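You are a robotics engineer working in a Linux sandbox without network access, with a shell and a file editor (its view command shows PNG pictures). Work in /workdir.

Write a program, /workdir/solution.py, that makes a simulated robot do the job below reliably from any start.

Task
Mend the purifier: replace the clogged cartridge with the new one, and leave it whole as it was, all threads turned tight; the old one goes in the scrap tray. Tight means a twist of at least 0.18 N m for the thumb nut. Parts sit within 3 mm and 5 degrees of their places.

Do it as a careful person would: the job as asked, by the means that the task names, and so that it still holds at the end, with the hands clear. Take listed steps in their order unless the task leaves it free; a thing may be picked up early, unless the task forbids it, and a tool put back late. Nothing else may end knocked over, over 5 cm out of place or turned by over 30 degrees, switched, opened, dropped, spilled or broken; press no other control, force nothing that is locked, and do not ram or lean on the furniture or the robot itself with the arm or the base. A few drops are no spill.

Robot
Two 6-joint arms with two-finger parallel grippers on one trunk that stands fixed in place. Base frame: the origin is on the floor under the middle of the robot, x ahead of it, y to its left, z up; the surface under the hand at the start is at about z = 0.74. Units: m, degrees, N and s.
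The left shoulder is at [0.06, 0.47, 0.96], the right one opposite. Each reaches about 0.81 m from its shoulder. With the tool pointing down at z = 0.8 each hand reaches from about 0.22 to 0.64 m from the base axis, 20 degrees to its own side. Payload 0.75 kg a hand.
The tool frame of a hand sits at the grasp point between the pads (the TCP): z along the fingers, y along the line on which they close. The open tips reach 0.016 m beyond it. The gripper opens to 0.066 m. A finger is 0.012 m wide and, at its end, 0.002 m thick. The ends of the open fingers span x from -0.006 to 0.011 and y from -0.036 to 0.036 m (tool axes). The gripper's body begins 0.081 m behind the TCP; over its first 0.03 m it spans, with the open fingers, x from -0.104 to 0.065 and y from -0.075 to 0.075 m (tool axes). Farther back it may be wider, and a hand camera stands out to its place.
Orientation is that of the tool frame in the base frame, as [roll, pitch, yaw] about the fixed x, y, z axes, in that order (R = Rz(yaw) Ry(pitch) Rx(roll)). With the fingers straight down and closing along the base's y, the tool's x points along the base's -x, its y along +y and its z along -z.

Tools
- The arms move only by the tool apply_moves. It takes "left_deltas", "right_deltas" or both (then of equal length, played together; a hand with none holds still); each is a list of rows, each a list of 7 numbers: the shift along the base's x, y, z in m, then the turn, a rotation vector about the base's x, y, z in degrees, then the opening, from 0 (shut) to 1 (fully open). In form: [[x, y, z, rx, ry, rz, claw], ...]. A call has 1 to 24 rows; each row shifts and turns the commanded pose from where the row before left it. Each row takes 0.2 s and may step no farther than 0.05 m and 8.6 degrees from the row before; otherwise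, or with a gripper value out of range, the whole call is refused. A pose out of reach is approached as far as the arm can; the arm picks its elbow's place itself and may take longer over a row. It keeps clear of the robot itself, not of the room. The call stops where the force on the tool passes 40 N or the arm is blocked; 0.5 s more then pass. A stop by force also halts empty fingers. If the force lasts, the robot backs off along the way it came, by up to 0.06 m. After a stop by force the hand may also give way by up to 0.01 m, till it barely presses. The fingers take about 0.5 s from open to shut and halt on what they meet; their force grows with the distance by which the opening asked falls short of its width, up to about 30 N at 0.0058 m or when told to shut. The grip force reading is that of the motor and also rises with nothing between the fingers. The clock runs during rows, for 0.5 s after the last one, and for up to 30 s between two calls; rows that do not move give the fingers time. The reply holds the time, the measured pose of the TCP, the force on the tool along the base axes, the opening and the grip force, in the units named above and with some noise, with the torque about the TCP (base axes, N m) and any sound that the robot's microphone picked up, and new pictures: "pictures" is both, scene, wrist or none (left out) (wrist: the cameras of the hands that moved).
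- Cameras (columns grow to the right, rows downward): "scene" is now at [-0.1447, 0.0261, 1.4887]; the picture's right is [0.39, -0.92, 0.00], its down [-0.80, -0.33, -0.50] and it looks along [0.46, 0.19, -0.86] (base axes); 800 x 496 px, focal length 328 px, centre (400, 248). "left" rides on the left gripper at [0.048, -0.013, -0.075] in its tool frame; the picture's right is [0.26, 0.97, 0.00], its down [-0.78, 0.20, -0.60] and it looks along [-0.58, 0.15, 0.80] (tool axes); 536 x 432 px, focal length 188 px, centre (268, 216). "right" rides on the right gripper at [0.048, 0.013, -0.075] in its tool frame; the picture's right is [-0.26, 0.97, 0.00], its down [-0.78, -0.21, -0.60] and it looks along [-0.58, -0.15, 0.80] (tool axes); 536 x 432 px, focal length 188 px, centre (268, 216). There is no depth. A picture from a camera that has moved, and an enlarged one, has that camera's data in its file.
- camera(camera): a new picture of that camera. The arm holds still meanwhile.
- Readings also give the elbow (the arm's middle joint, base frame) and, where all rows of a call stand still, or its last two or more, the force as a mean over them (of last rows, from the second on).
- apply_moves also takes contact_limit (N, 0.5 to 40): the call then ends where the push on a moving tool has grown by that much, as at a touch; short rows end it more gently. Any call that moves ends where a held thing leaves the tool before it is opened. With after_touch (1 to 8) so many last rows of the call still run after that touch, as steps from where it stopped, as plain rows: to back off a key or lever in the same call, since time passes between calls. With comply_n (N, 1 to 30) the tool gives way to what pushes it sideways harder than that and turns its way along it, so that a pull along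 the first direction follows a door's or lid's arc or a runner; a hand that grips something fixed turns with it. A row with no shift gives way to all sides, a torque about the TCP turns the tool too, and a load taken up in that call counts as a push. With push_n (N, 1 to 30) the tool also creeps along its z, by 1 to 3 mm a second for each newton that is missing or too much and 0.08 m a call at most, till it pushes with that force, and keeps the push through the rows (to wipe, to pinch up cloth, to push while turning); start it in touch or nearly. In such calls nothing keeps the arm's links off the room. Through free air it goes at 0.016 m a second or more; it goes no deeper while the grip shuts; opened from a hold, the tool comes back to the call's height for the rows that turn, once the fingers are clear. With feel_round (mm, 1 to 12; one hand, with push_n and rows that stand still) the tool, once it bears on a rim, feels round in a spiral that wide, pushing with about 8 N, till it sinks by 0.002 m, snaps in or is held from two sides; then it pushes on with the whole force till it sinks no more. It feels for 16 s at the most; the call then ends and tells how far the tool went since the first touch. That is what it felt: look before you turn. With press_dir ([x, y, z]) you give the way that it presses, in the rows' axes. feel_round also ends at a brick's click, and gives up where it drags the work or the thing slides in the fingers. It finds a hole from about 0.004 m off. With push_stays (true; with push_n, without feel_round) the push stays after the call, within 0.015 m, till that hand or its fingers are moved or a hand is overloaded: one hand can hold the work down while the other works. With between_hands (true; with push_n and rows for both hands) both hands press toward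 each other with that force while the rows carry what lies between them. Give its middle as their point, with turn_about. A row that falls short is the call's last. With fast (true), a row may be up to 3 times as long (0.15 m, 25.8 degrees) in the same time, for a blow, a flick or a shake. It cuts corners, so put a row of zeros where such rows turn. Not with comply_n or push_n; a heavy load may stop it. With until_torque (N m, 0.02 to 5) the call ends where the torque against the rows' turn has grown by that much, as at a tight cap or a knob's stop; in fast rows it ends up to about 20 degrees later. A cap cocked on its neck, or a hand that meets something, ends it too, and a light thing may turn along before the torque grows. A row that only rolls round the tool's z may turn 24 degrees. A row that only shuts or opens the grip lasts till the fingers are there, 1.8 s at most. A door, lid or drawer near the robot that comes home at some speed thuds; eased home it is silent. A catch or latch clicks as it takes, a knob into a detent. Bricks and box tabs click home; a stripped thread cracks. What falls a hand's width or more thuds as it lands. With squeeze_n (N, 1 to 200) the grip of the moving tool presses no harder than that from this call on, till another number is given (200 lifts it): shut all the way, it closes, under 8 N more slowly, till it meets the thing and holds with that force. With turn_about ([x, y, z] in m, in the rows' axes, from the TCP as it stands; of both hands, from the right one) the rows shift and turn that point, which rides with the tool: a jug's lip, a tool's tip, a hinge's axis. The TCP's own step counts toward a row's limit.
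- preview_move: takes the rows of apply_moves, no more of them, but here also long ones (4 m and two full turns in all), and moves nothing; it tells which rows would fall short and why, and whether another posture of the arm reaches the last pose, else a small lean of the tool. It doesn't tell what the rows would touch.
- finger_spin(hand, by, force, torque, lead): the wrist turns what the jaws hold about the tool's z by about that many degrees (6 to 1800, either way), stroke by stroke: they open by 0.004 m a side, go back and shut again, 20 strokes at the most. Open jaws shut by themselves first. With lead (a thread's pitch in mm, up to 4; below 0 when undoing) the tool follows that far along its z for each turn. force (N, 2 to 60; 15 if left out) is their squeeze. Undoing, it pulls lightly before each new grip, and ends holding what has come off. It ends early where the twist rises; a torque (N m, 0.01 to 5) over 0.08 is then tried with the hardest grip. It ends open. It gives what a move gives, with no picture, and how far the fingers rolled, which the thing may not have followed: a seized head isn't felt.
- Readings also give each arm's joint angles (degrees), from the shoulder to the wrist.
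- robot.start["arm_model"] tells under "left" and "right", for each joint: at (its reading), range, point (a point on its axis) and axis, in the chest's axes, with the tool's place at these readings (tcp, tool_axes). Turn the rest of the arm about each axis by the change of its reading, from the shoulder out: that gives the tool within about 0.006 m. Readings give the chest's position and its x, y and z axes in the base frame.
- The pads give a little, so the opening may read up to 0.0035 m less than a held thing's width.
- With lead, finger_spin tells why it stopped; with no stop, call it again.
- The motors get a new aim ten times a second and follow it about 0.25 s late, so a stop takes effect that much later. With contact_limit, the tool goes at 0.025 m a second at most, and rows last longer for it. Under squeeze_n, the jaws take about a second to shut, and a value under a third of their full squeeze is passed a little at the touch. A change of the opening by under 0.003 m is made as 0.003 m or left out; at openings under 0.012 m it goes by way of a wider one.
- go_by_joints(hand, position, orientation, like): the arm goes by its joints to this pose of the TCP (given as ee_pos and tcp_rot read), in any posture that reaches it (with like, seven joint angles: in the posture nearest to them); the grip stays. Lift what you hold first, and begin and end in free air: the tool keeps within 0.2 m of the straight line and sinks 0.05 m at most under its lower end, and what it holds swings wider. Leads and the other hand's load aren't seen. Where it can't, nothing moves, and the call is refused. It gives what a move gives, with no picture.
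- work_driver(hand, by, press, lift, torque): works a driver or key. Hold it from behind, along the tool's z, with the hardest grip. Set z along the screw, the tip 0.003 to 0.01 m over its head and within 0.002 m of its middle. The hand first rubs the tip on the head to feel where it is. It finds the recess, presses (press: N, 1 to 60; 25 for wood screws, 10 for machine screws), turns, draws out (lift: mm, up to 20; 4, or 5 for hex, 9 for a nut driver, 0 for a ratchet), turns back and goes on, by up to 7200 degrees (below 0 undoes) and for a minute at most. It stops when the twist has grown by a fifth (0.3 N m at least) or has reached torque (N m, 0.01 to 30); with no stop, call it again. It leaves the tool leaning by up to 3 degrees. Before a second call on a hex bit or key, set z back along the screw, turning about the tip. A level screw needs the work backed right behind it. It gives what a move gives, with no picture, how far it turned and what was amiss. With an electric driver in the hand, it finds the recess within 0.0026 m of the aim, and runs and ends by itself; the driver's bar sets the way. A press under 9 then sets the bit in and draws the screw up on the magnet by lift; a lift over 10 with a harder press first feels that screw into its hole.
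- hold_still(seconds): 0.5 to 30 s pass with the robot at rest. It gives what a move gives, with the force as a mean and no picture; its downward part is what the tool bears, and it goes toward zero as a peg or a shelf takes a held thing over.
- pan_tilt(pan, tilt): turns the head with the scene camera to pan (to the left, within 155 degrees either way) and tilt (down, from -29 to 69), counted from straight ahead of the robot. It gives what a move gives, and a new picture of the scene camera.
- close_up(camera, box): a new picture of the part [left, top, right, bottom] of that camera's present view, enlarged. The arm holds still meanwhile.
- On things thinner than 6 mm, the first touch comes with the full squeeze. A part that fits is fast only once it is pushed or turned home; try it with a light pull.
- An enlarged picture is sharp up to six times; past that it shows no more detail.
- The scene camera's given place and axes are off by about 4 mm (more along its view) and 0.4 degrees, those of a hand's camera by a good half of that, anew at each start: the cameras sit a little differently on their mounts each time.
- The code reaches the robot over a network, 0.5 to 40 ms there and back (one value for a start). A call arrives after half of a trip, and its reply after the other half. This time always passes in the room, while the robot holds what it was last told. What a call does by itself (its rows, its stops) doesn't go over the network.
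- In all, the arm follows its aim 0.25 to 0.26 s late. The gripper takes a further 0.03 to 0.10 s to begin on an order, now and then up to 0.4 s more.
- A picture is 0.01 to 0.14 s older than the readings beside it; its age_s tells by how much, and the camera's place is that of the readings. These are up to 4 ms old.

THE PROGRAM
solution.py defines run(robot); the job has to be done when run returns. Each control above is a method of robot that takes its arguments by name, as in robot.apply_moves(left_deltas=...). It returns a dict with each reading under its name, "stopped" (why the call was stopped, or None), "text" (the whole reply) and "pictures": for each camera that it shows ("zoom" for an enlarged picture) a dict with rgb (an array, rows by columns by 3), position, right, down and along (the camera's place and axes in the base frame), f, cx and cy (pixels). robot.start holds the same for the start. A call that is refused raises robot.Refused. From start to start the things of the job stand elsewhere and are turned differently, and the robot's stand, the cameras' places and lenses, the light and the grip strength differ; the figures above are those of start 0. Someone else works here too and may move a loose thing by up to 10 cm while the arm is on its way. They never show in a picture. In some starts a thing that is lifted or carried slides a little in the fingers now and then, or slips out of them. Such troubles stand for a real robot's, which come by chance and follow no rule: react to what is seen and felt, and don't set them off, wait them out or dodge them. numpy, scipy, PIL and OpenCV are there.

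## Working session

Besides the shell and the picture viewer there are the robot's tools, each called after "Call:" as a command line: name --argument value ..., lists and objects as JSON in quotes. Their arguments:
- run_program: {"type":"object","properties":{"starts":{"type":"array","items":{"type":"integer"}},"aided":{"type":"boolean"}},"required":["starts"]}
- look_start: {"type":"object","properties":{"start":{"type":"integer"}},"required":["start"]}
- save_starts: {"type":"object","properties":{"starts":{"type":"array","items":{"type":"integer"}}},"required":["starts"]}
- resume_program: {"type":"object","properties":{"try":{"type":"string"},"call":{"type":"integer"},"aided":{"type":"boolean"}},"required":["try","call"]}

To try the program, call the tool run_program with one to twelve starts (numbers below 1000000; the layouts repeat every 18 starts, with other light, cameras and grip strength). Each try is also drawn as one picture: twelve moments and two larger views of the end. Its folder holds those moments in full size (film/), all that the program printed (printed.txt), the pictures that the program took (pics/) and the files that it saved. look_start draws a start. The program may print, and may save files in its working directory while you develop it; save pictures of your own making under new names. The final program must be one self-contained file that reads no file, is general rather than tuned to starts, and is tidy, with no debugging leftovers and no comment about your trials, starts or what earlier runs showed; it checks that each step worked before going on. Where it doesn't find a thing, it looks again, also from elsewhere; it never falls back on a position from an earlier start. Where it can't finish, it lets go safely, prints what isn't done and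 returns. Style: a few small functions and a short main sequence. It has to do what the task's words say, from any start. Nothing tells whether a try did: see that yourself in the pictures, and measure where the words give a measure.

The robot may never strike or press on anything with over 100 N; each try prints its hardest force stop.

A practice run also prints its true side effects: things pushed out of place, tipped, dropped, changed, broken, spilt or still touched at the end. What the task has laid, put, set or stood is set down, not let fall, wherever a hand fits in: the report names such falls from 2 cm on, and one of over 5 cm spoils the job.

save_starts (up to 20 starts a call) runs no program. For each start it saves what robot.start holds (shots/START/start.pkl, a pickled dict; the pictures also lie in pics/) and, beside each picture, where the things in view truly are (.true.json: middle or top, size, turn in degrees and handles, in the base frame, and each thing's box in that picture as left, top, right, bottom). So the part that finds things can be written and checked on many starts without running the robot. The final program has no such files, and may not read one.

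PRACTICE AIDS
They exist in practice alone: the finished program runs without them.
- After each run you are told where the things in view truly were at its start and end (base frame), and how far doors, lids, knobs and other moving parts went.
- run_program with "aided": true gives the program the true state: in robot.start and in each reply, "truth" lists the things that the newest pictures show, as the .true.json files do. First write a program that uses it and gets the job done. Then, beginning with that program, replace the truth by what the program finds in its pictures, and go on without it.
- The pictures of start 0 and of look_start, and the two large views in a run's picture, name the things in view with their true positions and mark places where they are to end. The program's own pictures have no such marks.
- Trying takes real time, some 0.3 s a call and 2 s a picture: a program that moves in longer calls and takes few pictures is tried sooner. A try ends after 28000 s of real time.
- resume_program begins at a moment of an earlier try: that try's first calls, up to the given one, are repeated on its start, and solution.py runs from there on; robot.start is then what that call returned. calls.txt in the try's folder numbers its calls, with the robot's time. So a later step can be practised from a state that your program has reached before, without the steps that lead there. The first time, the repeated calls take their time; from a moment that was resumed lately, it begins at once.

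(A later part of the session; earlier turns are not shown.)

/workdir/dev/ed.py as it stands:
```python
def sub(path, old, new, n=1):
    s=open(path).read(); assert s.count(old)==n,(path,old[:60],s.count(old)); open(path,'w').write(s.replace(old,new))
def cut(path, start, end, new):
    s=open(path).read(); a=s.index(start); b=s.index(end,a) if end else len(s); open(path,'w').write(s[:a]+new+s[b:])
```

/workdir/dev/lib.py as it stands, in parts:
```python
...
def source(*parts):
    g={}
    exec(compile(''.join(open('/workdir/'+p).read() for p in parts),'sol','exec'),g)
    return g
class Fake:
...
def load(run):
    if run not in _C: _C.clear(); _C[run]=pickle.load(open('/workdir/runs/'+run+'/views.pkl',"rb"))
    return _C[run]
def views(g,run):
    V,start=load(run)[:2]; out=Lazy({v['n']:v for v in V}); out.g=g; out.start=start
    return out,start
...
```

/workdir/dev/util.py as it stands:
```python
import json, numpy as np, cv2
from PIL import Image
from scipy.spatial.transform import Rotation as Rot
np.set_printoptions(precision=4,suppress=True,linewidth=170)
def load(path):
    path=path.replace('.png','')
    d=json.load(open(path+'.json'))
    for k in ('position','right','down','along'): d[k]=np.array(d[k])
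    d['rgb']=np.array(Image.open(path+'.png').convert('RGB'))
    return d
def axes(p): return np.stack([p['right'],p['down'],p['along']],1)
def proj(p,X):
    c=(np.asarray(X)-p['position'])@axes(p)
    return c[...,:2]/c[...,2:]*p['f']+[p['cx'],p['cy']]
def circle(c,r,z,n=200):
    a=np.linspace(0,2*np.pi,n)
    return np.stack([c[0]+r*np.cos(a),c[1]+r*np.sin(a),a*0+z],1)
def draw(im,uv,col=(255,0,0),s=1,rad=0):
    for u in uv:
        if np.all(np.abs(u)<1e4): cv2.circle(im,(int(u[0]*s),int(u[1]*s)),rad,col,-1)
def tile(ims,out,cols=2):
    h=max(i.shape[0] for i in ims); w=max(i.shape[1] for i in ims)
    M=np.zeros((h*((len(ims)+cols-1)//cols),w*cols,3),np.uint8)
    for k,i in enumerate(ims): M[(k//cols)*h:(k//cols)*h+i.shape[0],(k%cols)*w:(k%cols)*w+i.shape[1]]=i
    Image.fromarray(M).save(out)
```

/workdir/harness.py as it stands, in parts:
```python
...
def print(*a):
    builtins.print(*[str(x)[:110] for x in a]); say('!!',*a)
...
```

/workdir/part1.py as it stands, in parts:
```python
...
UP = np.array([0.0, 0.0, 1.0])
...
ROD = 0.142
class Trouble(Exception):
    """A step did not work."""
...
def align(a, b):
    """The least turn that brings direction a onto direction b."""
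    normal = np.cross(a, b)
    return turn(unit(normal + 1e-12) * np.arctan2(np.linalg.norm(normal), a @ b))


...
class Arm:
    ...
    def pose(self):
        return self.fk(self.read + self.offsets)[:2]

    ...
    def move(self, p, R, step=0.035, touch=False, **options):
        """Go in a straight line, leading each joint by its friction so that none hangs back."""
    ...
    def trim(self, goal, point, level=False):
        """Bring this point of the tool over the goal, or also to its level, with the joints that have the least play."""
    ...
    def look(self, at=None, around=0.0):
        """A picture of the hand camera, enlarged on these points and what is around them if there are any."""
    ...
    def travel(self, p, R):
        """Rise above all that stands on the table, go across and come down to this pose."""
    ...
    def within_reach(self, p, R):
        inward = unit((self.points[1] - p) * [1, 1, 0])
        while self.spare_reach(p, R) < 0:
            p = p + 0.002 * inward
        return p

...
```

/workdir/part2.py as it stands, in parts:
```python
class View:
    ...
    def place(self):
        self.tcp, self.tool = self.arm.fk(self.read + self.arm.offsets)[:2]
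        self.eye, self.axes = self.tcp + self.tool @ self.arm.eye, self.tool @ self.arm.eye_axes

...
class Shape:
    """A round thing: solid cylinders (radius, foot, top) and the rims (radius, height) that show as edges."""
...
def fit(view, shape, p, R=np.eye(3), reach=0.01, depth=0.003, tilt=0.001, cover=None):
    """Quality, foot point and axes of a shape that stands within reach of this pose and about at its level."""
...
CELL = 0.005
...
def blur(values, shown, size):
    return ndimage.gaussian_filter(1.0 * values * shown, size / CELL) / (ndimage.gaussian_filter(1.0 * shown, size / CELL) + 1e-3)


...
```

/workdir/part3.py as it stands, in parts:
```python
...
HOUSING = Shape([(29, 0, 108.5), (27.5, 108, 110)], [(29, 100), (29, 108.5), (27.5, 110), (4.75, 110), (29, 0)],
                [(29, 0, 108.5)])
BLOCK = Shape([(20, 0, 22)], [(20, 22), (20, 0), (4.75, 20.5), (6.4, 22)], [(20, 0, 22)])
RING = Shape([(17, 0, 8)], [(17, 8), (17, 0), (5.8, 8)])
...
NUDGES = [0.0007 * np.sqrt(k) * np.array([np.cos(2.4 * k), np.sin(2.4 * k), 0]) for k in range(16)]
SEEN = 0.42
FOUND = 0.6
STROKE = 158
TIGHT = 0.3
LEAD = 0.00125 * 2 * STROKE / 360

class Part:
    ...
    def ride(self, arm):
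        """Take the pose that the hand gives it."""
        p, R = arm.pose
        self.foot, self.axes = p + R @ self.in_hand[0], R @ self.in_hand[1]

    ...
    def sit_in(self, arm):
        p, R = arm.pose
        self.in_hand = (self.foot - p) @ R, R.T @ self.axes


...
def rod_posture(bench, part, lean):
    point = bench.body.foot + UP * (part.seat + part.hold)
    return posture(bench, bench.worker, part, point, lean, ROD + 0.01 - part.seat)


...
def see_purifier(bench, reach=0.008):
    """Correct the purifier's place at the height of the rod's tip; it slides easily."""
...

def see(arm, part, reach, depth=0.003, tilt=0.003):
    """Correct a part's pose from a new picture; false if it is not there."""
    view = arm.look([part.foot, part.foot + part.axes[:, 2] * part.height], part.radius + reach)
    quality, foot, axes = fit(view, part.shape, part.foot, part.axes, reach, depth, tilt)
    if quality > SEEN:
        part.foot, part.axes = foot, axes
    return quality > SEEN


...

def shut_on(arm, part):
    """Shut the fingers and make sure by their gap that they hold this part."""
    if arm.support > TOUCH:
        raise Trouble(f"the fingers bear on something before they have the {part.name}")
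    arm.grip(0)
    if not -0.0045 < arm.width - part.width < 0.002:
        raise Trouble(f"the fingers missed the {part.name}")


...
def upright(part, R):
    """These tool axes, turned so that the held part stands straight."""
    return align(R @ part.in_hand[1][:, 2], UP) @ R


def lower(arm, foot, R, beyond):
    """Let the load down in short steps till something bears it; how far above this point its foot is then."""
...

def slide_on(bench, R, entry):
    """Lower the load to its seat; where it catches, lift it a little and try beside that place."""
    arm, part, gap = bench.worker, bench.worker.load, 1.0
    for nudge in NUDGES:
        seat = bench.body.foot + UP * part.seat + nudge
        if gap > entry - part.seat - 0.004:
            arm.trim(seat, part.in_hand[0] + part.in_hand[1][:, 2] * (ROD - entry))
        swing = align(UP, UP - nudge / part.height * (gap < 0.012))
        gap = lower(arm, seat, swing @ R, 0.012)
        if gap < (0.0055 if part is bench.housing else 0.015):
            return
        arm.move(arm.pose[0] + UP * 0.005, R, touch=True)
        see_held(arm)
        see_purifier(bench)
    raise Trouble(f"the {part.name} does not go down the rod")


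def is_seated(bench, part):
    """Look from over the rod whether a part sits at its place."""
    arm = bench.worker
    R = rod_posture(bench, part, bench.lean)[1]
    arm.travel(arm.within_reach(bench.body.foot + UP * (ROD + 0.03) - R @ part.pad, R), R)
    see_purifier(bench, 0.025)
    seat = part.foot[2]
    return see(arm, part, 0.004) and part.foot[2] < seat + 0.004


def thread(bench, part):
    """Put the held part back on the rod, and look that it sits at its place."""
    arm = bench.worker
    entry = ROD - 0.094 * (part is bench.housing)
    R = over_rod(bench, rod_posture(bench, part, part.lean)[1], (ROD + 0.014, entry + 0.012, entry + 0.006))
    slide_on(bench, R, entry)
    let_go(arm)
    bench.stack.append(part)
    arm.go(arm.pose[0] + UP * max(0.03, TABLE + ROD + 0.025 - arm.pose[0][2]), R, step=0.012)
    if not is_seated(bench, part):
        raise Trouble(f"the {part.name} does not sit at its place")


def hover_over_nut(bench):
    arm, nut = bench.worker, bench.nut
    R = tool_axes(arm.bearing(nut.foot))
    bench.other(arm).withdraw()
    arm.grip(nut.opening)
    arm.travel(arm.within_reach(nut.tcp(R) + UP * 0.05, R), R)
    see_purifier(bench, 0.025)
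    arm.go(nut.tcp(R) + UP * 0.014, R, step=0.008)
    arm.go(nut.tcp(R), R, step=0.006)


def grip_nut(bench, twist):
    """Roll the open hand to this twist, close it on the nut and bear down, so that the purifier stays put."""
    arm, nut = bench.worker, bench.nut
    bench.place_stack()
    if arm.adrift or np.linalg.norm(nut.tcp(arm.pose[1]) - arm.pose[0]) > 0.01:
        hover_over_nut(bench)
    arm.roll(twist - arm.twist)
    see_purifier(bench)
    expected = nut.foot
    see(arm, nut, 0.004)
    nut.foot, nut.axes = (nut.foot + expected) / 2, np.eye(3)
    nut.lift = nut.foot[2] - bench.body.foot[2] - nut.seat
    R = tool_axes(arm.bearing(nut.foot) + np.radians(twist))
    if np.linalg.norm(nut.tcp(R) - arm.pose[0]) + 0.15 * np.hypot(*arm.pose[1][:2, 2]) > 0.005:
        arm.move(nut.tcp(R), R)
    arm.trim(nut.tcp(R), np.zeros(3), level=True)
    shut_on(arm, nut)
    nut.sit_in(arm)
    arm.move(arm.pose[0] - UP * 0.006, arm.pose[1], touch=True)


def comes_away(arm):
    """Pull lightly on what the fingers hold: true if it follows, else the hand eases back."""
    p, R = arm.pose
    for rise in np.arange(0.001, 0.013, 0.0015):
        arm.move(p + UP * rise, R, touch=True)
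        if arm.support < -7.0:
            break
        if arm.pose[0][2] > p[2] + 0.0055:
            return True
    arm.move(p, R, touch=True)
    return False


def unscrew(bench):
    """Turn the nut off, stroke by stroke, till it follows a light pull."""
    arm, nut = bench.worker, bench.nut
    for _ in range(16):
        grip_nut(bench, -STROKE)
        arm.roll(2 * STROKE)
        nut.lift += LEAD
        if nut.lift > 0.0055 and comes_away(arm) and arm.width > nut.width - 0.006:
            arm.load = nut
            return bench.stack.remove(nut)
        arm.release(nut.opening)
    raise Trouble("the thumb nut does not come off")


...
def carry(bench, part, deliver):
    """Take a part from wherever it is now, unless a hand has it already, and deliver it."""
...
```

```bash
cd /workdir/dev && cat fo.py; grep -n -E "^> (pick|hand_over|set_down)|fit@" ../runs/019_start141/out.txt | sed -n 1,60p | cut -c1-120 | grep -A8 -E "pick  left new|hand_over" | head -40; python - <<'E'
import json,glob
for s in (1,4,0):
    f=sorted(glob.glob(f'/workdir/shots/{s}/pics/*scene*.true.json') or glob.glob(f'/workdir/shots/{s}/*scene*.true.json'))
    d=json.load(open(f[0]))
    for t in (d if isinstance(d,list) else d.get('things',d)):
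        if 'cartridge' in str(t): print(s,t)
E
```

```text
# fo.py RUN COLS SCALE n... : overlay the logged fits
from lib import *
g=source('part1.py','part2.py'); run=sys.argv[1]
W,start=views(g,run); F=fits(run); ims=[]
for n in map(int,sys.argv[4:]):
    fs=sorted([f for f in F if f['n']==n],key=lambda f:-f['out'][0])[:2]
    ims.append(overlay(g,W[n],[(shape_of(g,f['shape']),f['out'][1],f['out'][2]) for f in fs],float(sys.argv[3])))
tile(ims,'/workdir/pics/a.png',int(sys.argv[2]))
155:> pick  left new cartridge
161:      fit@84 q=0.78 moved=[2.0, 0.0, -0.3] at=[447.4, 356.6, 20.4] axis=[235.1, -972.0, -3.0]
164:      fit@86 q=0.76 moved=[0.1, 0.0, 0.1] at=[447.5, 356.6, 20.5] axis=[236.0, -971.7, -7.3]
175:> hand_over  left
183:      fit@101 q=0.77 moved=[-0.4, 0.6, -0.9] at=[309.3, 30.2, 288.4] axis=[8.2, -999.9, -12.0]
186:      fit@103 q=0.76 moved=[-0.4, 0.4, -0.9] at=[308.9, 30.6, 287.5] axis=[10.3, -999.9, -10.5]
189:      fit@105 q=0.77 moved=[0.2, -0.2, 0.4] at=[309.1, 30.4, 287.9] axis=[8.5, -999.9, -11.0]
199:> hand_over  right
204:      fit@116 q=0.72 moved=[3.0, 1.2, 7.9] at=[313.2, -28.6, 299.0] axis=[2.1, 1000.0, -8.5]
207:      fit@118 q=0.66 moved=[0.6, -1.9, 0.6] at=[313.8, -30.5, 299.6] axis=[1.2, 999.9, -12.3]
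210:      fit@120 q=0.67 moved=[0.4, 0.3, 0.9] at=[314.1, -30.2, 300.5] axis=[-0.9, 999.8, -18.2]
223:> set_down  left 
230:      fit@133 q=0.62 moved=[3.3, -0.3, -0.5] at=[302.3, 318.5, 37.5] axis=[-36.5, 2.5, 999.3]
245:      fit@144 q=0.75 moved=[-0.7, 0.1, 0.2] at=[300.7, 319.5, 0.0] axis=[-1.9, -0.5, 1000.0]
260:      fit@149 q=0.75 moved=[0.2, 0.1, 0.4] at=[393.1, 25.7, 0.6] axis=[-1.0, 0.6, 1000.0]
265:      fit@153 q=0.80 moved=[-0.3, -3.6, -0.2] at=[392.7, 22.2, 0.4] axis=[3.0, 5.2, 1000.0]
1 {'name': 'new cartridge', 'centre': [0.416, 0.297, 0.759], 'size': [0.04, 0.04, 0.06], 'yaw': 4.0, 'tilt': 90, 'foot_top_z': [0.735, 0.784], 'box': [200, 382, 263, 454]}
1 {'name': 'clogged cartridge', 'centre': [0.356, 0.039, 0.8], 'size': [0.04, 0.04, 0.06], 'yaw': -126.0, 'tilt': 0, 'foot_top_z': [0.77, 0.83], 'box': [349, 248, 382, 300]}
4 {'name': 'new cartridge', 'centre': [0.512, 0.219, 0.759], 'size': [0.04, 0.04, 0.06], 'yaw': 82.0, 'tilt': 90, 'foot_top_z': [0.731, 0.788], 'box': [337, 234, 361, 258]}
4 {'name': 'clogged cartridge', 'centre': [0.485, 0.083, 0.8], 'size': [0.04, 0.04, 0.06], 'yaw': -138.0, 'tilt': 0, 'foot_top_z': [0.77, 0.83], 'box': [361, 228, 386, 269]}
0 {'name': 'new cartridge', 'centre': [0.442, 0.328, 0.78], 'size': [0.04, 0.04, 0.06], 'yaw': 44.0, 'tilt': 0, 'foot_top_z': [0.75, 0.81], 'box': [377, 162, 391, 187]}
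0 {'name': 'clogged cartridge', 'centre': [0.504, 0.189, 0.8], 'size': [0.04, 0.04, 0.06], 'yaw': -75.0, 'tilt': 0, 'foot_top_z': [0.77, 0.83], 'box': [430, 161, 446, 182]}
```

```bash
cd /workdir/dev && python - <<'E'
from lib import *
g=source('part1.py','part2.py')
W,_=views(g,'019_start141')
tile([W[n].rgb for n in (84,86,101,105,116,144)],'/workdir/pics/a.png',3)
E
```

```text
(no output)
```

View /workdir/pics/a.png

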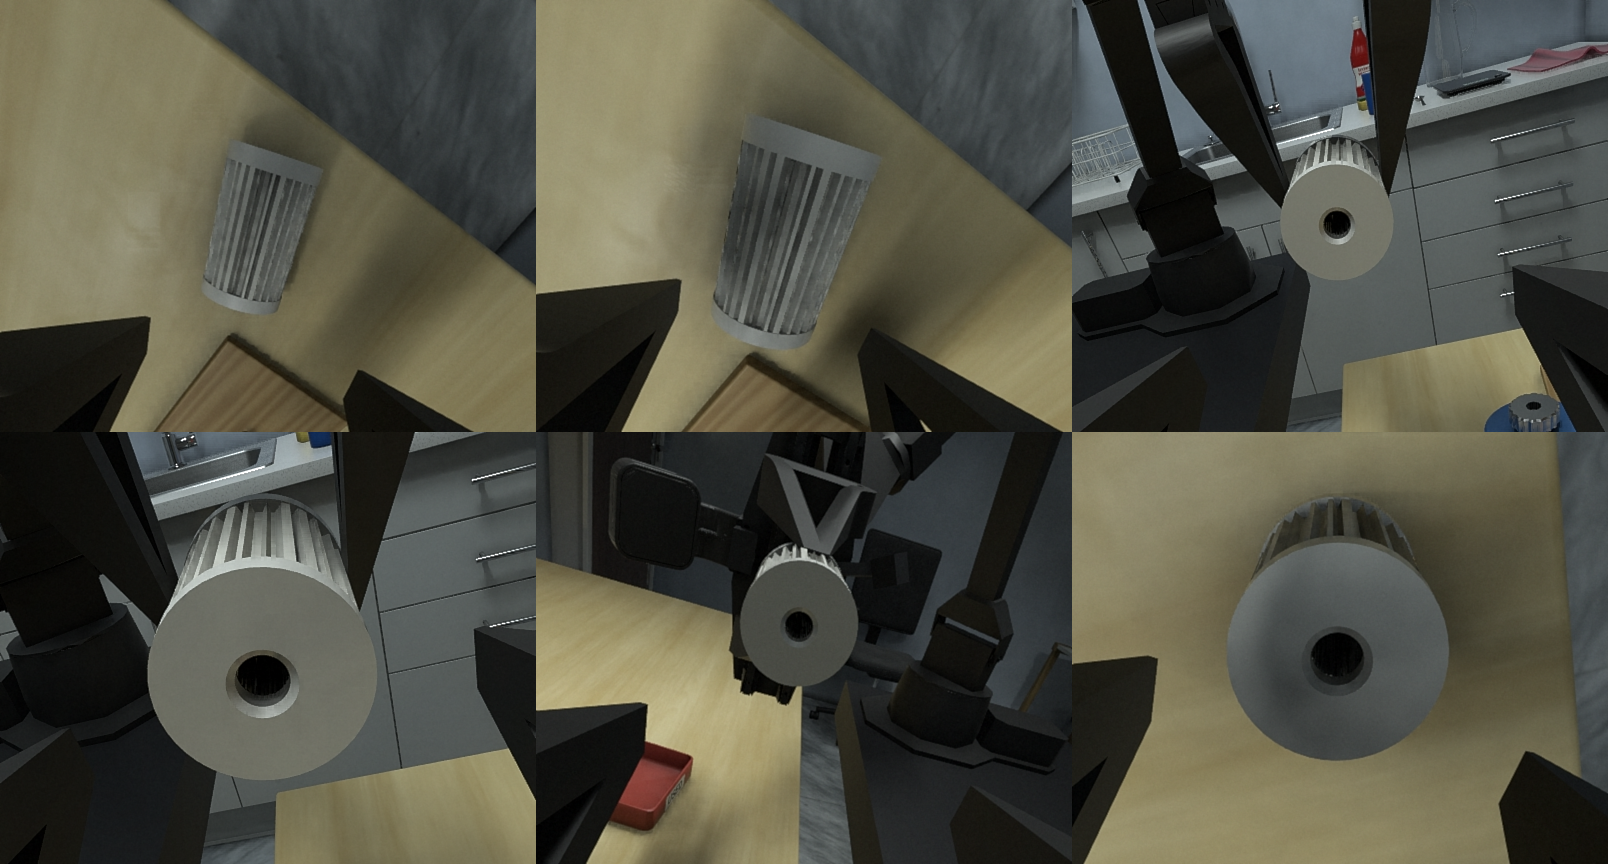

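```bash
cd /workdir/dev && python - <<'E'
from ed import *
P='/workdir/part3.py'
cut(P,'def comes_away(arm):','def unscrew(bench):','''def comes_away(arm):
    """Pull lightly on what the fingers hold: true if it follows, else the hand eases back."""
    p, R = arm.pose
    for rise in np.arange(0.001, 0.03, 0.0015):
        arm.move(p + UP * rise, R, touch=True)
        if arm.support < -PULL:
            arm.move(p, R, touch=True)
            return False
        if arm.pose[0][2] > p[2] + 0.0055:
            break
    return True


''')
sub(P,'STROKE = 158\n','STROKE = 158\nPULL = 7.0\n')
cut(P,'def see(arm, part, reach','def shut_on','''def see(arm, part, reach, depth=0.003, tilt=0.003, least=SEEN, shape=None):
    """Correct a part's pose from a new picture; false if it is not there."""
    view = arm.look([part.foot, part.foot + part.axes[:, 2] * part.height], part.radius + reach)
    quality, foot, axes = fit(view, shape or part.shape, part.foot, part.axes, reach, depth, tilt)
    if quality > least:
        part.foot, part.axes = foot, axes
    return quality > least


def see_held(arm):
    """Measure how the load sits between the fingers; it may have slid."""
    part = arm.load
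    part.ride(arm)
    if see(arm, part, 0.006, 0.004, 0.03 if part.height > 0.04 else 0.005) or see(arm, part, 0.012, 0.012, 0.12, FOUND):
        part.sit_in(arm)


''')
cut(P,'def slide_on(bench, R, entry):','def thread(bench, part):','''def slide_on(bench, R, entry):
    """Lower the load to its seat; where it catches, lift it a little and try beside that place."""
    arm, part, gap = bench.worker, bench.worker.load, 1.0
    for nudge in NUDGES:
        seat, axis = bench.body.foot + UP * part.seat + nudge, UP
        if gap > entry - part.seat - 0.004:
            arm.trim(seat, part.in_hand[0] + part.in_hand[1][:, 2] * (ROD - entry))
        elif part is bench.housing and gap < 0.012:
            axis = UP - nudge / part.height
        elif part is bench.new and gap < part.height:
            seat, axis = seat - nudge, UP + 0.5 * nudge / part.height
        gap = lower(arm, seat, align(UP, axis) @ R, 0.012)
        if gap < (0.0055 if part is bench.housing else 0.015):
            return
        arm.move(arm.pose[0] + UP * 0.005, R, touch=True)
        see_held(arm)
        see_purifier(bench)
        R = upright(part, R)
    raise Trouble(f"the {part.name} does not go down the rod")


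def is_seated(bench, part):
    """Look from over the rod whether a part sits at its place; of the housing, the loose lid tells that."""
    arm = bench.worker
    R = rod_posture(bench, part, bench.lean)[1]
    arm.travel(arm.within_reach(bench.body.foot + UP * (ROD + 0.03) - R @ part.pad, R), R)
    see_purifier(bench, 0.025)
    seat, demands = part.foot[2], {"least": 0.48, "shape": LID} if part is bench.housing else {}
    return see(arm, part, 0.004, **demands) and part.foot[2] < seat + 0.004


''')
sub(P,'''BLOCK = Shape(''','''LID = Shape(1000 * HOUSING.solids, [(29, 100), (29, 108.5), (27.5, 110)], [(29, 100, 108.5)])
BLOCK = Shape(''')
sub(P,'''    see(arm, nut, 0.004)
    nut.foot''','''    if not see(arm, nut, 0.004, least=0.35):
        raise Trouble("the thumb nut does not show on the rod")
    nut.foot''')
sub('/workdir/part2.py','''    return ndimage.gaussian_filter(1.0 * values * shown, size / CELL) / (ndimage.gaussian_filter(1.0 * shown, size / CELL) + 1e-3)''','''    total, weight = (ndimage.gaussian_filter(1.0 * field, size / CELL) for field in (values * shown, shown))
    return total / (weight + 1e-3)''')
E
cat qs.py; cat t40.py | head -30; ls
```

```text
# qs.py RUN... : fit qualities by shape and reach (lowest few)
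from lib import *
import collections
acc=collections.defaultdict(list)
for run in sys.argv[1:]:
    F=fits(run); cnt=collections.Counter(f['n'] for f in F)
    for f in F:
        if cnt[f['n']]>1: continue
        s=f['shape'][0]; key=(len(s),round(s[:,0].max()*1000),round(s[:,2].max()*1000),f['args'][0],f['cover'] is not None)
        acc[key].append((round(float(f['out'][0]),2),run[9:]+':'+str(f['n'])))
for k,v in sorted(acc.items()):
    v.sort(); print(k,len(v),'med',v[len(v)//2][0],*[f'{q}@{w}' for q,w in v[:5]])
# regression of fit(): old (dev/part2_v5) against new, plain and with perturbed guesses
from lib import *
import time
old=source('part1.py','dev/part2_v5.py'); new=source('part1.py','part2.py'); rng=np.random.default_rng(0)
for run in sys.argv[1:]:
    W0,_=views(old,run); W1,_=views(new,run); F=fits(run); bad=[]; pert=[0,0,0]; T=[0,0]; n=0
    for f in F:
        if f['out'][0]<0.42 or f['n']<60: continue
        def go(g,W,d):
            cover=f['cover'] and (shape_of(g,f['cover'][0]),*f['cover'][1:])
            return g['fit'](W[f['n']],shape_of(g,f['shape']),f['p'] if d is None else f['out'][1]+d,f['R'],*f['args'],cover)
        t=time.time(); q,p,R=go(new,W1,None); T[1]+=time.time()-t; n+=1
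        h=f['shape'][1][:,1].mean(); top=lambda p,R:p+R[:,2]*h
        e=np.linalg.norm(top(p,R)-top(*f['out'][1:]))
        if e>0.0007: bad.append('%d:%.2f>%.2f,%.1fmm,r%g'%(f['n'],f['out'][0],q,e*1000,f['args'][0]))
        if f['args'][0]==0.025 and W1[f['n']].tool[2,2]<-.7:
            a=rng.uniform(0,6.3); d=np.array([np.cos(a),np.sin(a),0])*0.02; pert[2]+=1
            for i,(g,W) in enumerate(((old,W0),(new,W1))):
                q,p,R=go(g,W,d); pert[i]+=np.linalg.norm(top(p,R)-top(*f['out'][1:]))>0.0015
    print(run,n,'fits; time',round(T[1]),'perturbed fails old/new/of',pert,bad,flush=True)
ca.py
cal009.pkl
drift.py
ed.py
exp_move.py
exp_nut.py
exp_roll.py
fit.py
fits.pkl
fo.py
gaps.py
kin.py
lib.py
lid.py
lid2.py
log.sh
maps.py
moved.py
part1_v1.py
part1_v2.py
part1_v5.py
part1_v6.py
part2_v1.py
part2_v5.py
part2_v6.py
part3_v1.py
part3_v2.py
part3_v5.py
part3_v6.py
qs.py
show.py
sl.py
sl2.py
t1.py
t10.py
t11.py
t12.py
t13.py
t14.py
t15.py
t16.py
t17.py
t18.py
t19.py
t2.py
t20.py
t21.py
t22.py
t23.py
t24.py
t25.py
t26.py
t27.py
t28.py
t29.py
t3.py
t30.py
t31.py
t32.py
t33.py
t34.py
t35.py
t36.py
t37.py
t38.py
t39.py
t4.py
t40.py
t41.py
t42.py
t5.py
t6.py
t7.py
t8.py
t9.py
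tail008.py
tail011.py
undefined.py
util.py
```

```bash
cd /workdir/dev && cat > t43.py <<'E'
# common spot for both arms
from lib import *
g=source('part1.py','part2.py','part3.py')
class Tape:
    class Refused(Exception): pass
    def __init__(s,t): s.t=t; s.n=0; s.start=t[0][2]
    def __getattr__(s,name):
        def f(**k):
            s.n+=1; assert s.t[s.n][0]==name,(s.n,name,s.t[s.n][0]); return s.t[s.n][2]
        return f
for run in sys.argv[1:]:
    r=Tape(load(run)[2]); b=g['Bench'](r); g['survey'](b)
    print(run,b.worker.side,b.body.foot,b.new.foot,b.new.lying,np.degrees(b.lean))
    G=g['GRID']; UP=g['UP']; part=b.new; b.loose=[]; out=[]
    for spot,room in zip(G[::2,::2].reshape(-1,3),b.room[::2,::2].ravel()):
        if room>0.025 and abs(spot[1])<0.15:
            m=[g['posture'](b,a,part,spot+UP*part.hold,l,0.165)[0] for a,l in zip(b.arms,(0,0))]
            out.append((min(*m,room-0.035,spot[0]-0.225),spot,room,m))
    out.sort(key=lambda o:-o[0])
    for o in out[:3]: print(o)
E
python t43.py 014_start128 014_start135
```

```text
Traceback (most recent call last):
  File "/workdir/dev/t43.py", line 12, in <module>
    r=Tape(load(run)[2]); b=g['Bench'](r); g['survey'](b)
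                                           ~~~~~~~~~~~^^^
  File "sol", line 829, in survey
  File "sol", line 267, in withdraw
  File "sol", line 247, in travel
  File "sol", line 165, in anchor
  File "/workdir/dev/t43.py", line 9, in f
    s.n+=1; assert s.t[s.n][0]==name,(s.n,name,s.t[s.n][0]); return s.t[s.n][2]
                   ^^^^^^^^^^^^^^^^^
AssertionError: (1, 'go_by_joints', 'apply_moves')
```

```bash
cd /workdir/dev && cat > t43.py <<'E'
# common spot for both arms
from lib import *
g=source('part1.py','part2.py','part3.py')
for run in sys.argv[1:]:
    W,start=views(g,run); V=load(run)[0]; b=g['Bench'](Fake(start)); UP=g['UP']
    T={t['name']:t for t in start['truth']}; b.body.foot=np.r_[T['purifier base']['centre'][:2],0.74]
    wide=[v['n'] for v in V if v['pic']['f']<260 and v['side']=='right' and np.any(v['offsets']) and v['n']<90][:3]
    close=[v['n'] for v in V if v['side']=='right' and v['n']<wide[0]][-4:]
    b.spout=g['find_spout']([W[n] for n in close],b.body.foot)
    b.room=g['room_on_table']([W[n] for n in wide])
    print(run,wide,b.body.foot,T['new cartridge']['centre'])
    G=g['GRID']; part=b.new; b.loose=[]; out=[]
    for spot,room in zip(G[::2,::2].reshape(-1,3),b.room[::2,::2].ravel()):
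        if room>0.025 and abs(spot[1])<0.2:
            m=[g['posture'](b,a,part,spot+UP*part.hold,l,0.165)[0] for a,l in zip(b.arms,(0,0))]
            out.append((min(*m,room-0.035,spot[0]-0.225),spot,room,m))
    out.sort(key=lambda o:-o[0])
    for o in out[:3]: print(o)
E
python t43.py 014_start128 014_start135
```

```text
014_start128 [39, 41, 43] [ 0.378 -0.032  0.74 ] [0.476, 0.297, 0.78]
(np.float64(0.0029167971408976447), array([0.29, 0.04, 0.74]), np.float64(0.055), [np.float64(0.003959569772468893), np.float64(0.0029167971408976447)])
(np.float64(0.0010118982764646322), array([0.28, 0.04, 0.74]), np.float64(0.045), [np.float64(0.0010118982764646322), np.float64(0.005523153408370734)])
(np.float64(0.0006438055098076578), array([0.28, 0.02, 0.74]), np.float64(0.045), [np.float64(0.0006438055098076578), np.float64(0.0030000000000000027)])
014_start135 [38, 40, 42] [ 0.426 -0.132  0.74 ] [0.428, 0.143, 0.78]
(np.float64(0.025), array([0.31, 0.  , 0.74]), np.float64(0.075), [np.float64(0.025), np.float64(0.025)])
(np.float64(0.024083815675910662), array([0.32, 0.  , 0.74]), np.float64(0.085), [np.float64(0.02408381567591155), np.float64(0.024083815675910662)])
(np.float64(0.02382693076362591), array([0.3 , 0.01, 0.74]), np.float64(0.065), [np.float64(0.024214601836602553), np.float64(0.02382693076362591)])
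```

```bash
cd /workdir/dev && python - <<'E'
from ed import *
P='/workdir/part3.py'
sub(P,'''    arm, nut = bench.worker, bench.nut
    for _ in range(16):
        grip_nut(bench, STROKE)''','''    arm, nut = bench.worker, bench.nut
    if nut not in bench.stack:
        carry(bench, nut, start_nut)
    for _ in range(16):
        grip_nut(bench, STROKE)''')
E
cd /workdir && cat part1.py part2.py part3.py > solution.py && python dev/undefined.py; cat part1.py part2.py part3.py harness.py > solution.py; python -c "import solution"
```

```text
unused set() lines 1290 long []
```

Call:
run_program --starts '[126,137,139,117,142,143,144,145,146,147,149,155]' --aided true

```text
start 126: the program ran to its end; ended at 1003 s after 800 calls; force stops 0; side effects: none; picture: runs/020_start126/film.png
truly, at the start (base frame, m): purifier base middle [0.506, 0.182, 0.811], turned -75.0 degrees; carbon block middle [0.504, 0.189, 0.849], turned -75.0 degrees; clear housing middle [0.504, 0.189, 0.812], turned -75.0 degrees; housing lid middle [0.504, 0.189, 0.864], turned -75.0 degrees; new cartridge middle [0.442, 0.328, 0.78], turned 44.0 degrees; thumb nut middle [0.504, 0.189, 0.879], turned -75.0 degrees; clogged cartridge middle [0.504, 0.189, 0.8], turned -75.0 degrees; filter scrap top [0.411, -0.176, 0.744], turned -96.0 degrees; scrap tray middle [0.411, -0.176, 0.755], turned -96.0 degrees; leaflet middle [0.608, -0.157, 0.873], turned -90.0 degrees; parts board middle [0.41, 0.336, 0.752], turned -91.0 degrees
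truly, at the end (base frame, m): purifier base middle [0.508, 0.18, 0.811], turned -74.0 degrees; carbon block middle [0.506, 0.187, 0.849], turned -72.0 degrees; clear housing middle [0.506, 0.187, 0.812], turned -74.0 degrees; housing lid middle [0.506, 0.187, 0.864], turned -74.0 degrees; new cartridge middle [0.506, 0.187, 0.8], turned 47.0 degrees; thumb nut middle [0.505, 0.187, 0.879], turned -78.0 degrees; clogged cartridge middle [0.414, -0.18, 0.774], turned -175.0 degrees; filter scrap top [0.411, -0.176, 0.744], turned -96.0 degrees; parts board middle [0.41, 0.336, 0.752], turned -91.0 degrees; scrap tray middle [0.411, -0.176, 0.755], turned -96.0 degrees

start 137: the program ran to its end; ended at 1009 s after 810 calls; force stops 0; side effects: none; picture: runs/020_start137/film.png
truly, at the start (base frame, m): purifier base middle [0.354, 0.022, 0.811], turned -75.0 degrees; centring ring middle [0.352, 0.029, 0.766], turned -75.0 degrees; centring ring middle [0.352, 0.029, 0.834], turned -75.0 degrees; carbon block middle [0.352, 0.029, 0.849], turned -75.0 degrees; clear housing middle [0.352, 0.029, 0.812], turned -75.0 degrees; housing lid middle [0.352, 0.029, 0.864], turned -75.0 degrees; new cartridge middle [0.4, 0.278, 0.78], turned -64.0 degrees; thumb nut middle [0.352, 0.029, 0.879], turned -75.0 degrees; clogged cartridge middle [0.352, 0.029, 0.8], turned -75.0 degrees; filter scrap top [0.341, -0.286, 0.744], turned -102.0 degrees; parts board middle [0.372, 0.25, 0.752], turned -98.0 degrees; leaflet middle [0.552, -0.209, 0.873], turned -91.0 degrees; scrap tray middle [0.341, -0.286, 0.755], turned -102.0 degrees
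truly, at the end (base frame, m): purifier base middle [0.353, 0.018, 0.811], turned -71.0 degrees; centring ring middle [0.351, 0.025, 0.766], turned -72.0 degrees; centring ring middle [0.351, 0.026, 0.834], turned -54.0 degrees; carbon block middle [0.351, 0.026, 0.849], turned -71.0 degrees; clear housing middle [0.351, 0.026, 0.812], turned -80.0 degrees; housing lid middle [0.35, 0.025, 0.864], turned 133.0 degrees; new cartridge middle [0.351, 0.025, 0.8], turned -48.0 degrees; thumb nut middle [0.35, 0.025, 0.879], turned -62.0 degrees; clogged cartridge middle [0.34, -0.289, 0.774], turned 174.0 degrees; filter scrap top [0.341, -0.286, 0.744], turned -102.0 degrees; scrap tray middle [0.341, -0.286, 0.755], turned -102.0 degrees; parts board middle [0.372, 0.25, 0.752], turned -98.0 degrees; leaflet middle [0.552, -0.209, 0.873], turned -91.0 degrees

start 139: the program ran to its end; ended at 912 s after 708 calls; force stops 0; side effects: none; picture: runs/020_start139/film.png
truly, at the start (base frame, m): purifier base middle [0.316, 0.005, 0.811], turned -58.0 degrees; centring ring middle [0.312, 0.011, 0.834], turned -58.0 degrees; carbon block middle [0.312, 0.011, 0.849], turned -58.0 degrees; clear housing middle [0.312, 0.011, 0.812], turned -58.0 degrees; housing lid middle [0.312, 0.011, 0.864], turned -58.0 degrees; new cartridge middle [0.393, 0.24, 0.78], turned 104.0 degrees; thumb nut middle [0.312, 0.011, 0.879], turned -58.0 degrees; clogged cartridge middle [0.312, 0.011, 0.8], turned -58.0 degrees; filter scrap top [0.408, -0.315, 0.744], turned -84.0 degrees; leaflet middle [0.587, -0.181, 0.873], turned -91.0 degrees; scrap tray middle [0.408, -0.315, 0.755], turned -84.0 degrees; parts board middle [0.421, 0.227, 0.752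], turned -97.0 degrees
truly, at the end (base frame, m): purifier base middle [0.316, 0.004, 0.811], turned -58.0 degrees; centring ring middle [0.312, 0.01, 0.766], turned -58.0 degrees; centring ring middle [0.313, 0.011, 0.834], turned -39.0 degrees; carbon block middle [0.313, 0.011, 0.849], turned -58.0 degrees; clear housing middle [0.312, 0.01, 0.812], turned -58.0 degrees; housing lid middle [0.313, 0.01, 0.864], turned -46.0 degrees; new cartridge middle [0.311, 0.011, 0.8], turned 150.0 degrees; thumb nut middle [0.312, 0.011, 0.879], turned 112.0 degrees; clogged cartridge middle [0.408, -0.322, 0.774], turned -171.0 degrees; filter scrap top [0.409, -0.315, 0.744], turned -84.0 degrees; scrap tray middle [0.409, -0.315, 0.755], turned -84.0 degrees; parts board middle [0.421, 0.227, 0.752], turned -97.0 degrees; leaflet middle [0.587, -0.181, 0.873], turned -91.0 degrees

start 117: the program ran to its end; ended at 980 s after 759 calls; force stops 0; side effects: none; picture: runs/020_start117/film.png
truly, at the start (base frame, m): purifier base middle [0.426, -0.132, 0.811], turned -139.0 degrees; centring ring middle [0.432, -0.127, 0.766], turned -139.0 degrees; centring ring middle [0.432, -0.127, 0.834], turned -139.0 degrees; carbon block middle [0.432, -0.127, 0.849], turned -139.0 degrees; clear housing middle [0.432, -0.127, 0.812], turned -139.0 degrees; housing lid middle [0.432, -0.127, 0.864], turned -139.0 degrees; new cartridge middle [0.428, 0.143, 0.78], turned -37.0 degrees; thumb nut middle [0.432, -0.127, 0.879], turned -139.0 degrees; clogged cartridge middle [0.432, -0.127, 0.8], turned -139.0 degrees; filter scrap top [0.443, -0.374, 0.744], turned -98.0 degrees; scrap tray middle [0.443, -0.374, 0.755], turned -98.0 degrees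; leaflet middle [0.659, -0.265, 0.873], turned -94.0 degrees; parts board middle [0.477, 0.137, 0.752], turned -110.0 degrees
truly, at the end (base frame, m): purifier base middle [0.426, -0.133, 0.811], turned -140.0 degrees; centring ring middle [0.432, -0.128, 0.766], turned -140.0 degrees; centring ring middle [0.431, -0.128, 0.834], turned -140.0 degrees; carbon block middle [0.431, -0.128, 0.849], turned -140.0 degrees; clear housing middle [0.431, -0.127, 0.812], turned -140.0 degrees; housing lid middle [0.432, -0.128, 0.864], turned -140.0 degrees; new cartridge middle [0.432, -0.128, 0.8], turned 143.0 degrees; thumb nut middle [0.431, -0.128, 0.879], turned 0.0 degrees; clogged cartridge middle [0.439, -0.378, 0.774], turned 131.0 degrees; filter scrap top [0.443, -0.374, 0.744], turned -98.0 degrees; scrap tray middle [0.443, -0.374, 0.755], turned -98.0 degrees; parts board middle [0.477, 0.137, 0.752], turned -110.0 degrees

start 142: the program ran to its end; ended at 1098 s after 852 calls; force stops 0; side effects: none; picture: runs/020_start142/film.png
truly, at the start (base frame, m): purifier base middle [0.355, 0.131, 0.811], turned -43.0 degrees; centring ring middle [0.349, 0.136, 0.834], turned -43.0 degrees; carbon block middle [0.349, 0.136, 0.849], turned -43.0 degrees; clear housing middle [0.349, 0.136, 0.812], turned -43.0 degrees; housing lid middle [0.349, 0.136, 0.864], turned -43.0 degrees; new cartridge middle [0.393, 0.423, 0.76], turned 4.0 degrees; thumb nut middle [0.349, 0.136, 0.879], turned -43.0 degrees; clogged cartridge middle [0.349, 0.136, 0.8], turned -43.0 degrees; filter scrap top [0.347, -0.173, 0.744], turned -62.0 degrees; scrap tray middle [0.347, -0.173, 0.755], turned -62.0 degrees; leaflet middle [0.622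, -0.151, 0.873], turned -89.0 degrees; parts board middle [0.417, 0.318, 0.752], turned -90.0 degrees
truly, at the end (base frame, m): purifier base middle [0.353, 0.131, 0.811], turned -44.0 degrees; carbon block middle [0.348, 0.136, 0.849], turned -46.0 degrees; clear housing middle [0.349, 0.136, 0.812], turned -47.0 degrees; housing lid middle [0.348, 0.136, 0.864], turned -49.0 degrees; new cartridge middle [0.349, 0.137, 0.8], turned -49.0 degrees; thumb nut middle [0.348, 0.136, 0.879], turned 144.0 degrees; clogged cartridge middle [0.349, -0.174, 0.774], turned -153.0 degrees; filter scrap top [0.347, -0.172, 0.744], turned -62.0 degrees; parts board middle [0.417, 0.318, 0.752], turned -90.0 degrees; scrap tray middle [0.347, -0.172, 0.755], turned -62.0 degrees

start 143: the program ran to its end; ended at 938 s after 755 calls; force stops 0; side effects: none; picture: runs/020_start143/film.png
truly, at the start (base frame, m): purifier base middle [0.361, 0.06, 0.811], turned -76.0 degrees; centring ring middle [0.359, 0.067, 0.766], turned -76.0 degrees; centring ring middle [0.359, 0.067, 0.834], turned -76.0 degrees; carbon block middle [0.359, 0.067, 0.849], turned -76.0 degrees; clear housing middle [0.359, 0.067, 0.812], turned -76.0 degrees; housing lid middle [0.359, 0.067, 0.864], turned -76.0 degrees; new cartridge middle [0.401, 0.265, 0.78], turned 110.0 degrees; thumb nut middle [0.359, 0.067, 0.879], turned -76.0 degrees; clogged cartridge middle [0.359, 0.067, 0.8], turned -76.0 degrees; filter scrap top [0.397, -0.268, 0.744], turned -112.0 degrees; scrap tray middle [0.397, -0.268, 0.755], turned -112.0 degrees; leaflet middle [0.608, -0.134, 0.873], turned -90.0 degrees; parts board middle [0.408, 0.3, 0.752], turned -90.0 degrees
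truly, at the end (base frame, m): purifier base middle [0.361, 0.06, 0.811], turned -76.0 degrees; centring ring middle [0.359, 0.067, 0.766], turned -77.0 degrees; centring ring middle [0.359, 0.067, 0.834], turned -76.0 degrees; carbon block middle [0.36, 0.067, 0.849], turned -76.0 degrees; clear housing middle [0.36, 0.067, 0.812], turned -78.0 degrees; housing lid middle [0.359, 0.067, 0.864], turned -78.0 degrees; new cartridge middle [0.36, 0.067, 0.8], turned 132.0 degrees; thumb nut middle [0.359, 0.067, 0.879], turned 5.0 degrees; clogged cartridge middle [0.396, -0.273, 0.774], turned -171.0 degrees; filter scrap top [0.397, -0.268, 0.744], turned -112.0 degrees; scrap tray middle [0.397, -0.268, 0.755], turned -112.0 degrees; parts board middle [0.408, 0.3, 0.752], turned -90.0 degrees

start 144: the program ran to its end; ended at 920 s after 722 calls; force stops 0; side effects: none; picture: runs/020_start144/film.png
truly, at the start (base frame, m): purifier base middle [0.506, 0.182, 0.811], turned -75.0 degrees; clear housing middle [0.504, 0.189, 0.812], turned -75.0 degrees; housing lid middle [0.504, 0.189, 0.864], turned -75.0 degrees; new cartridge middle [0.442, 0.328, 0.78], turned 44.0 degrees; thumb nut middle [0.504, 0.189, 0.879], turned -75.0 degrees; clogged cartridge middle [0.504, 0.189, 0.8], turned -75.0 degrees; filter scrap top [0.411, -0.176, 0.744], turned -96.0 degrees; parts board middle [0.41, 0.336, 0.752], turned -91.0 degrees; scrap tray middle [0.411, -0.176, 0.755], turned -96.0 degrees; leaflet middle [0.608, -0.157, 0.873], turned -90.0 degrees
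truly, at the end (base frame, m): purifier base middle [0.509, 0.184, 0.811], turned -78.0 degrees; carbon block middle [0.507, 0.192, 0.849], turned -78.0 degrees; clear housing middle [0.506, 0.191, 0.812], turned -79.0 degrees; housing lid middle [0.507, 0.191, 0.864], turned -79.0 degrees; new cartridge middle [0.508, 0.191, 0.8], turned 42.0 degrees; thumb nut middle [0.507, 0.191, 0.879], turned 28.0 degrees; clogged cartridge middle [0.416, -0.177, 0.774], turned -175.0 degrees; filter scrap top [0.411, -0.176, 0.744], turned -96.0 degrees; parts board middle [0.41, 0.336, 0.752], turned -91.0 degrees; scrap tray middle [0.411, -0.176, 0.755], turned -96.0 degrees; leaflet middle [0.608, -0.157, 0.873], turned -90.0 degrees

start 145: the program ran to its end; ended at 1021 s after 780 calls; force stops 0; side effects: none; picture: runs/020_start145/film.png
truly, at the start (base frame, m): purifier base middle [0.352, 0.033, 0.811], turned -126.0 degrees; centring ring middle [0.356, 0.039, 0.766], turned -126.0 degrees; centring ring middle [0.356, 0.039, 0.834], turned -126.0 degrees; carbon block middle [0.356, 0.039, 0.849], turned -126.0 degrees; clear housing middle [0.356, 0.039, 0.812], turned -126.0 degrees; housing lid middle [0.356, 0.039, 0.864], turned -126.0 degrees; new cartridge middle [0.416, 0.297, 0.759], turned 4.0 degrees; thumb nut middle [0.356, 0.039, 0.879], turned -126.0 degrees; clogged cartridge middle [0.356, 0.039, 0.8], turned -126.0 degrees; filter scrap top [0.379, -0.326, 0.744], turned -71.0 degrees; parts board middle [0.407, 0.195, 0.752], turned -91.0 degrees; scrap tray middle [0.379, -0.326, 0.755], turned -71.0 degrees; leaflet middle [0.623, -0.235, 0.873], turned -94.0 degrees
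truly, at the end (base frame, m): purifier base middle [0.343, 0.033, 0.811], turned -136.0 degrees; centring ring middle [0.347, 0.038, 0.766], turned -138.0 degrees; centring ring middle [0.347, 0.038, 0.834], turned -137.0 degrees; carbon block middle [0.347, 0.038, 0.849], turned -137.0 degrees; clear housing middle [0.347, 0.038, 0.812], turned -136.0 degrees; housing lid middle [0.348, 0.038, 0.864], turned -136.0 degrees; new cartridge middle [0.347, 0.038, 0.8], turned -50.0 degrees; thumb nut middle [0.348, 0.038, 0.879], turned 178.0 degrees; clogged cartridge middle [0.377, -0.324, 0.774], turned -174.0 degrees; filter scrap top [0.379, -0.326, 0.744], turned -71.0 degrees; scrap tray middle [0.379, -0.326, 0.755], turned -71.0 degrees; parts board middle [0.407, 0.195, 0.752], turned -91.0 degrees; leaflet middle [0.623, -0.235, 0.873], turned -94.0 degrees

start 146: the program ran to its end; ended at 988 s after 759 calls; force stops 0; side effects: none; picture: runs/020_start146/film.png
truly, at the start (base frame, m): purifier base middle [0.378, -0.032, 0.811], turned -63.0 degrees; centring ring middle [0.375, -0.025, 0.766], turned -63.0 degrees; centring ring middle [0.375, -0.025, 0.834], turned -63.0 degrees; carbon block middle [0.375, -0.025, 0.849], turned -63.0 degrees; clear housing middle [0.375, -0.025, 0.812], turned -63.0 degrees; housing lid middle [0.375, -0.025, 0.864], turned -63.0 degrees; new cartridge middle [0.476, 0.297, 0.78], turned 63.0 degrees; thumb nut middle [0.375, -0.025, 0.879], turned -63.0 degrees; clogged cartridge middle [0.375, -0.025, 0.8], turned -63.0 degrees; filter scrap top [0.415, -0.267, 0.744], turned -92.0 degrees; parts board middle [0.501, 0.253, 0.752], turned -122.0 degrees; scrap tray middle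 [0.415, -0.267, 0.755], turned -92.0 degrees; leaflet middle [0.661, -0.204, 0.873], turned -83.0 degrees
truly, at the end (base frame, m): purifier base middle [0.376, -0.031, 0.811], turned -61.0 degrees; centring ring middle [0.372, -0.024, 0.766], turned -61.0 degrees; centring ring middle [0.372, -0.024, 0.834], turned -62.0 degrees; carbon block middle [0.372, -0.023, 0.849], turned -78.0 degrees; clear housing middle [0.372, -0.023, 0.812], turned -61.0 degrees; housing lid middle [0.372, -0.024, 0.864], turned -62.0 degrees; new cartridge middle [0.372, -0.023, 0.8], turned 19.0 degrees; thumb nut middle [0.372, -0.024, 0.879], turned -71.0 degrees; clogged cartridge middle [0.411, -0.28, 0.774], turned -60.0 degrees; filter scrap top [0.415, -0.267, 0.744], turned -92.0 degrees; scrap tray middle [0.415, -0.267, 0.755], turned -92.0 degrees; parts board middle [0.501, 0.253, 0.752], turned -122.0 degrees
Mishap: the carbon block is not where it was

start 147: the program ran to its end; ended at 894 s after 701 calls; force stops 0; side effects: none; picture: runs/020_start147/film.png
truly, at the start (base frame, m): purifier base middle [0.336, 0.028, 0.811], turned -55.0 degrees; centring ring middle [0.331, 0.035, 0.834], turned -55.0 degrees; carbon block middle [0.331, 0.035, 0.849], turned -55.0 degrees; clear housing middle [0.331, 0.035, 0.812], turned -55.0 degrees; housing lid middle [0.331, 0.035, 0.864], turned -55.0 degrees; new cartridge middle [0.32, 0.219, 0.78], turned 138.0 degrees; thumb nut middle [0.331, 0.035, 0.879], turned -55.0 degrees; clogged cartridge middle [0.331, 0.035, 0.8], turned -55.0 degrees; filter scrap top [0.347, -0.356, 0.744], turned -66.0 degrees; parts board middle [0.36, 0.2, 0.752], turned -73.0 degrees; leaflet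 middle [0.573, -0.287, 0.873], turned -97.0 degrees; scrap tray middle [0.347, -0.356, 0.755], turned -66.0 degrees
truly, at the end (base frame, m): purifier base middle [0.335, 0.029, 0.811], turned -55.0 degrees; centring ring middle [0.331, 0.035, 0.766], turned -55.0 degrees; centring ring middle [0.331, 0.035, 0.834], turned -55.0 degrees; carbon block middle [0.331, 0.035, 0.849], turned -54.0 degrees; clear housing middle [0.33, 0.035, 0.812], turned -55.0 degrees; housing lid middle [0.33, 0.035, 0.864], turned -56.0 degrees; new cartridge middle [0.331, 0.035, 0.8], turned -115.0 degrees; thumb nut middle [0.331, 0.035, 0.879], turned -46.0 degrees; clogged cartridge middle [0.345, -0.357, 0.774], turned 168.0 degrees; scrap tray middle [0.347, -0.356, 0.755], turned -66.0 degrees; parts board middle [0.36, 0.2, 0.752], turned -73.0 degrees; leaflet middle [0.573, -0.287, 0.873], turned -97.0 degrees

start 149: the program ran to its end; ended at 889 s after 732 calls; force stops 0; side effects: none; picture: runs/020_start149/film.png
truly, at the start (base frame, m): purifier base middle [0.358, 0.121, 0.811], turned -131.0 degrees; centring ring middle [0.363, 0.127, 0.834], turned -131.0 degrees; carbon block middle [0.363, 0.127, 0.849], turned -131.0 degrees; clear housing middle [0.363, 0.127, 0.812], turned -131.0 degrees; housing lid middle [0.363, 0.127, 0.864], turned -131.0 degrees; new cartridge middle [0.459, 0.324, 0.78], turned 142.0 degrees; thumb nut middle [0.363, 0.127, 0.879], turned -131.0 degrees; clogged cartridge middle [0.363, 0.127, 0.8], turned -131.0 degrees; filter scrap top [0.375, -0.232, 0.744], turned -96.0 degrees; parts board middle [0.408, 0.291, 0.752], turned -104.0 degrees; scrap tray middle [0.375, -0.232, 0.755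], turned -96.0 degrees; leaflet middle [0.591, -0.189, 0.873], turned -86.0 degrees
truly, at the end (base frame, m): purifier base middle [0.358, 0.121, 0.811], turned -132.0 degrees; carbon block middle [0.362, 0.127, 0.849], turned -133.0 degrees; clear housing middle [0.362, 0.126, 0.812], turned -136.0 degrees; housing lid middle [0.363, 0.127, 0.864], turned -135.0 degrees; new cartridge middle [0.362, 0.127, 0.8], turned 99.0 degrees; thumb nut middle [0.363, 0.127, 0.879], turned 40.0 degrees; clogged cartridge middle [0.374, -0.237, 0.774], turned -164.0 degrees; filter scrap top [0.375, -0.232, 0.744], turned -96.0 degrees; scrap tray middle [0.375, -0.232, 0.755], turned -96.0 degrees; parts board middle [0.408, 0.291, 0.752], turned -103.0 degrees; leaflet middle [0.591, -0.189, 0.873], turned -86.0 degrees

start 155: the program ran to its end; ended at 915 s after 705 calls; force stops 0; side effects: none; picture: runs/020_start155/film.png
truly, at the start (base frame, m): purifier base middle [0.354, 0.022, 0.811], turned -75.0 degrees; centring ring middle [0.352, 0.029, 0.766], turned -75.0 degrees; centring ring middle [0.352, 0.029, 0.834], turned -75.0 degrees; carbon block middle [0.352, 0.029, 0.849], turned -75.0 degrees; clear housing middle [0.352, 0.029, 0.812], turned -75.0 degrees; housing lid middle [0.352, 0.029, 0.864], turned -75.0 degrees; new cartridge middle [0.4, 0.278, 0.78], turned -64.0 degrees; thumb nut middle [0.352, 0.029, 0.879], turned -75.0 degrees; clogged cartridge middle [0.352, 0.029, 0.8], turned -75.0 degrees; filter scrap top [0.341, -0.286, 0.744], turned -102.0 degrees; leaflet middle [0.552, -0.209, 0.873], turned -91.0 degrees; scrap tray middle [0.341, -0.286, 0.755], turned -102.0 degrees; parts board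 middle [0.372, 0.251, 0.752], turned -98.0 degrees
truly, at the end (base frame, m): purifier base middle [0.354, 0.022, 0.811], turned -76.0 degrees; centring ring middle [0.352, 0.029, 0.766], turned -77.0 degrees; centring ring middle [0.351, 0.029, 0.834], turned 153.0 degrees; carbon block middle [0.351, 0.029, 0.849], turned -86.0 degrees; clear housing middle [0.351, 0.029, 0.812], turned -78.0 degrees; housing lid middle [0.352, 0.029, 0.864], turned -78.0 degrees; new cartridge middle [0.351, 0.029, 0.8], turned -47.0 degrees; thumb nut middle [0.352, 0.029, 0.879], turned -71.0 degrees; clogged cartridge middle [0.34, -0.286, 0.774], turned -173.0 degrees; filter scrap top [0.341, -0.286, 0.744], turned -102.0 degrees; scrap tray middle [0.341, -0.286, 0.755], turned -102.0 degrees; parts board middle [0.372, 0.251, 0.752], turned -98.0 degrees; leaflet middle [0.552, -0.209, 0.873], turned -91.0 degrees
Mishap: the centring ring slipped out of the fingers
```

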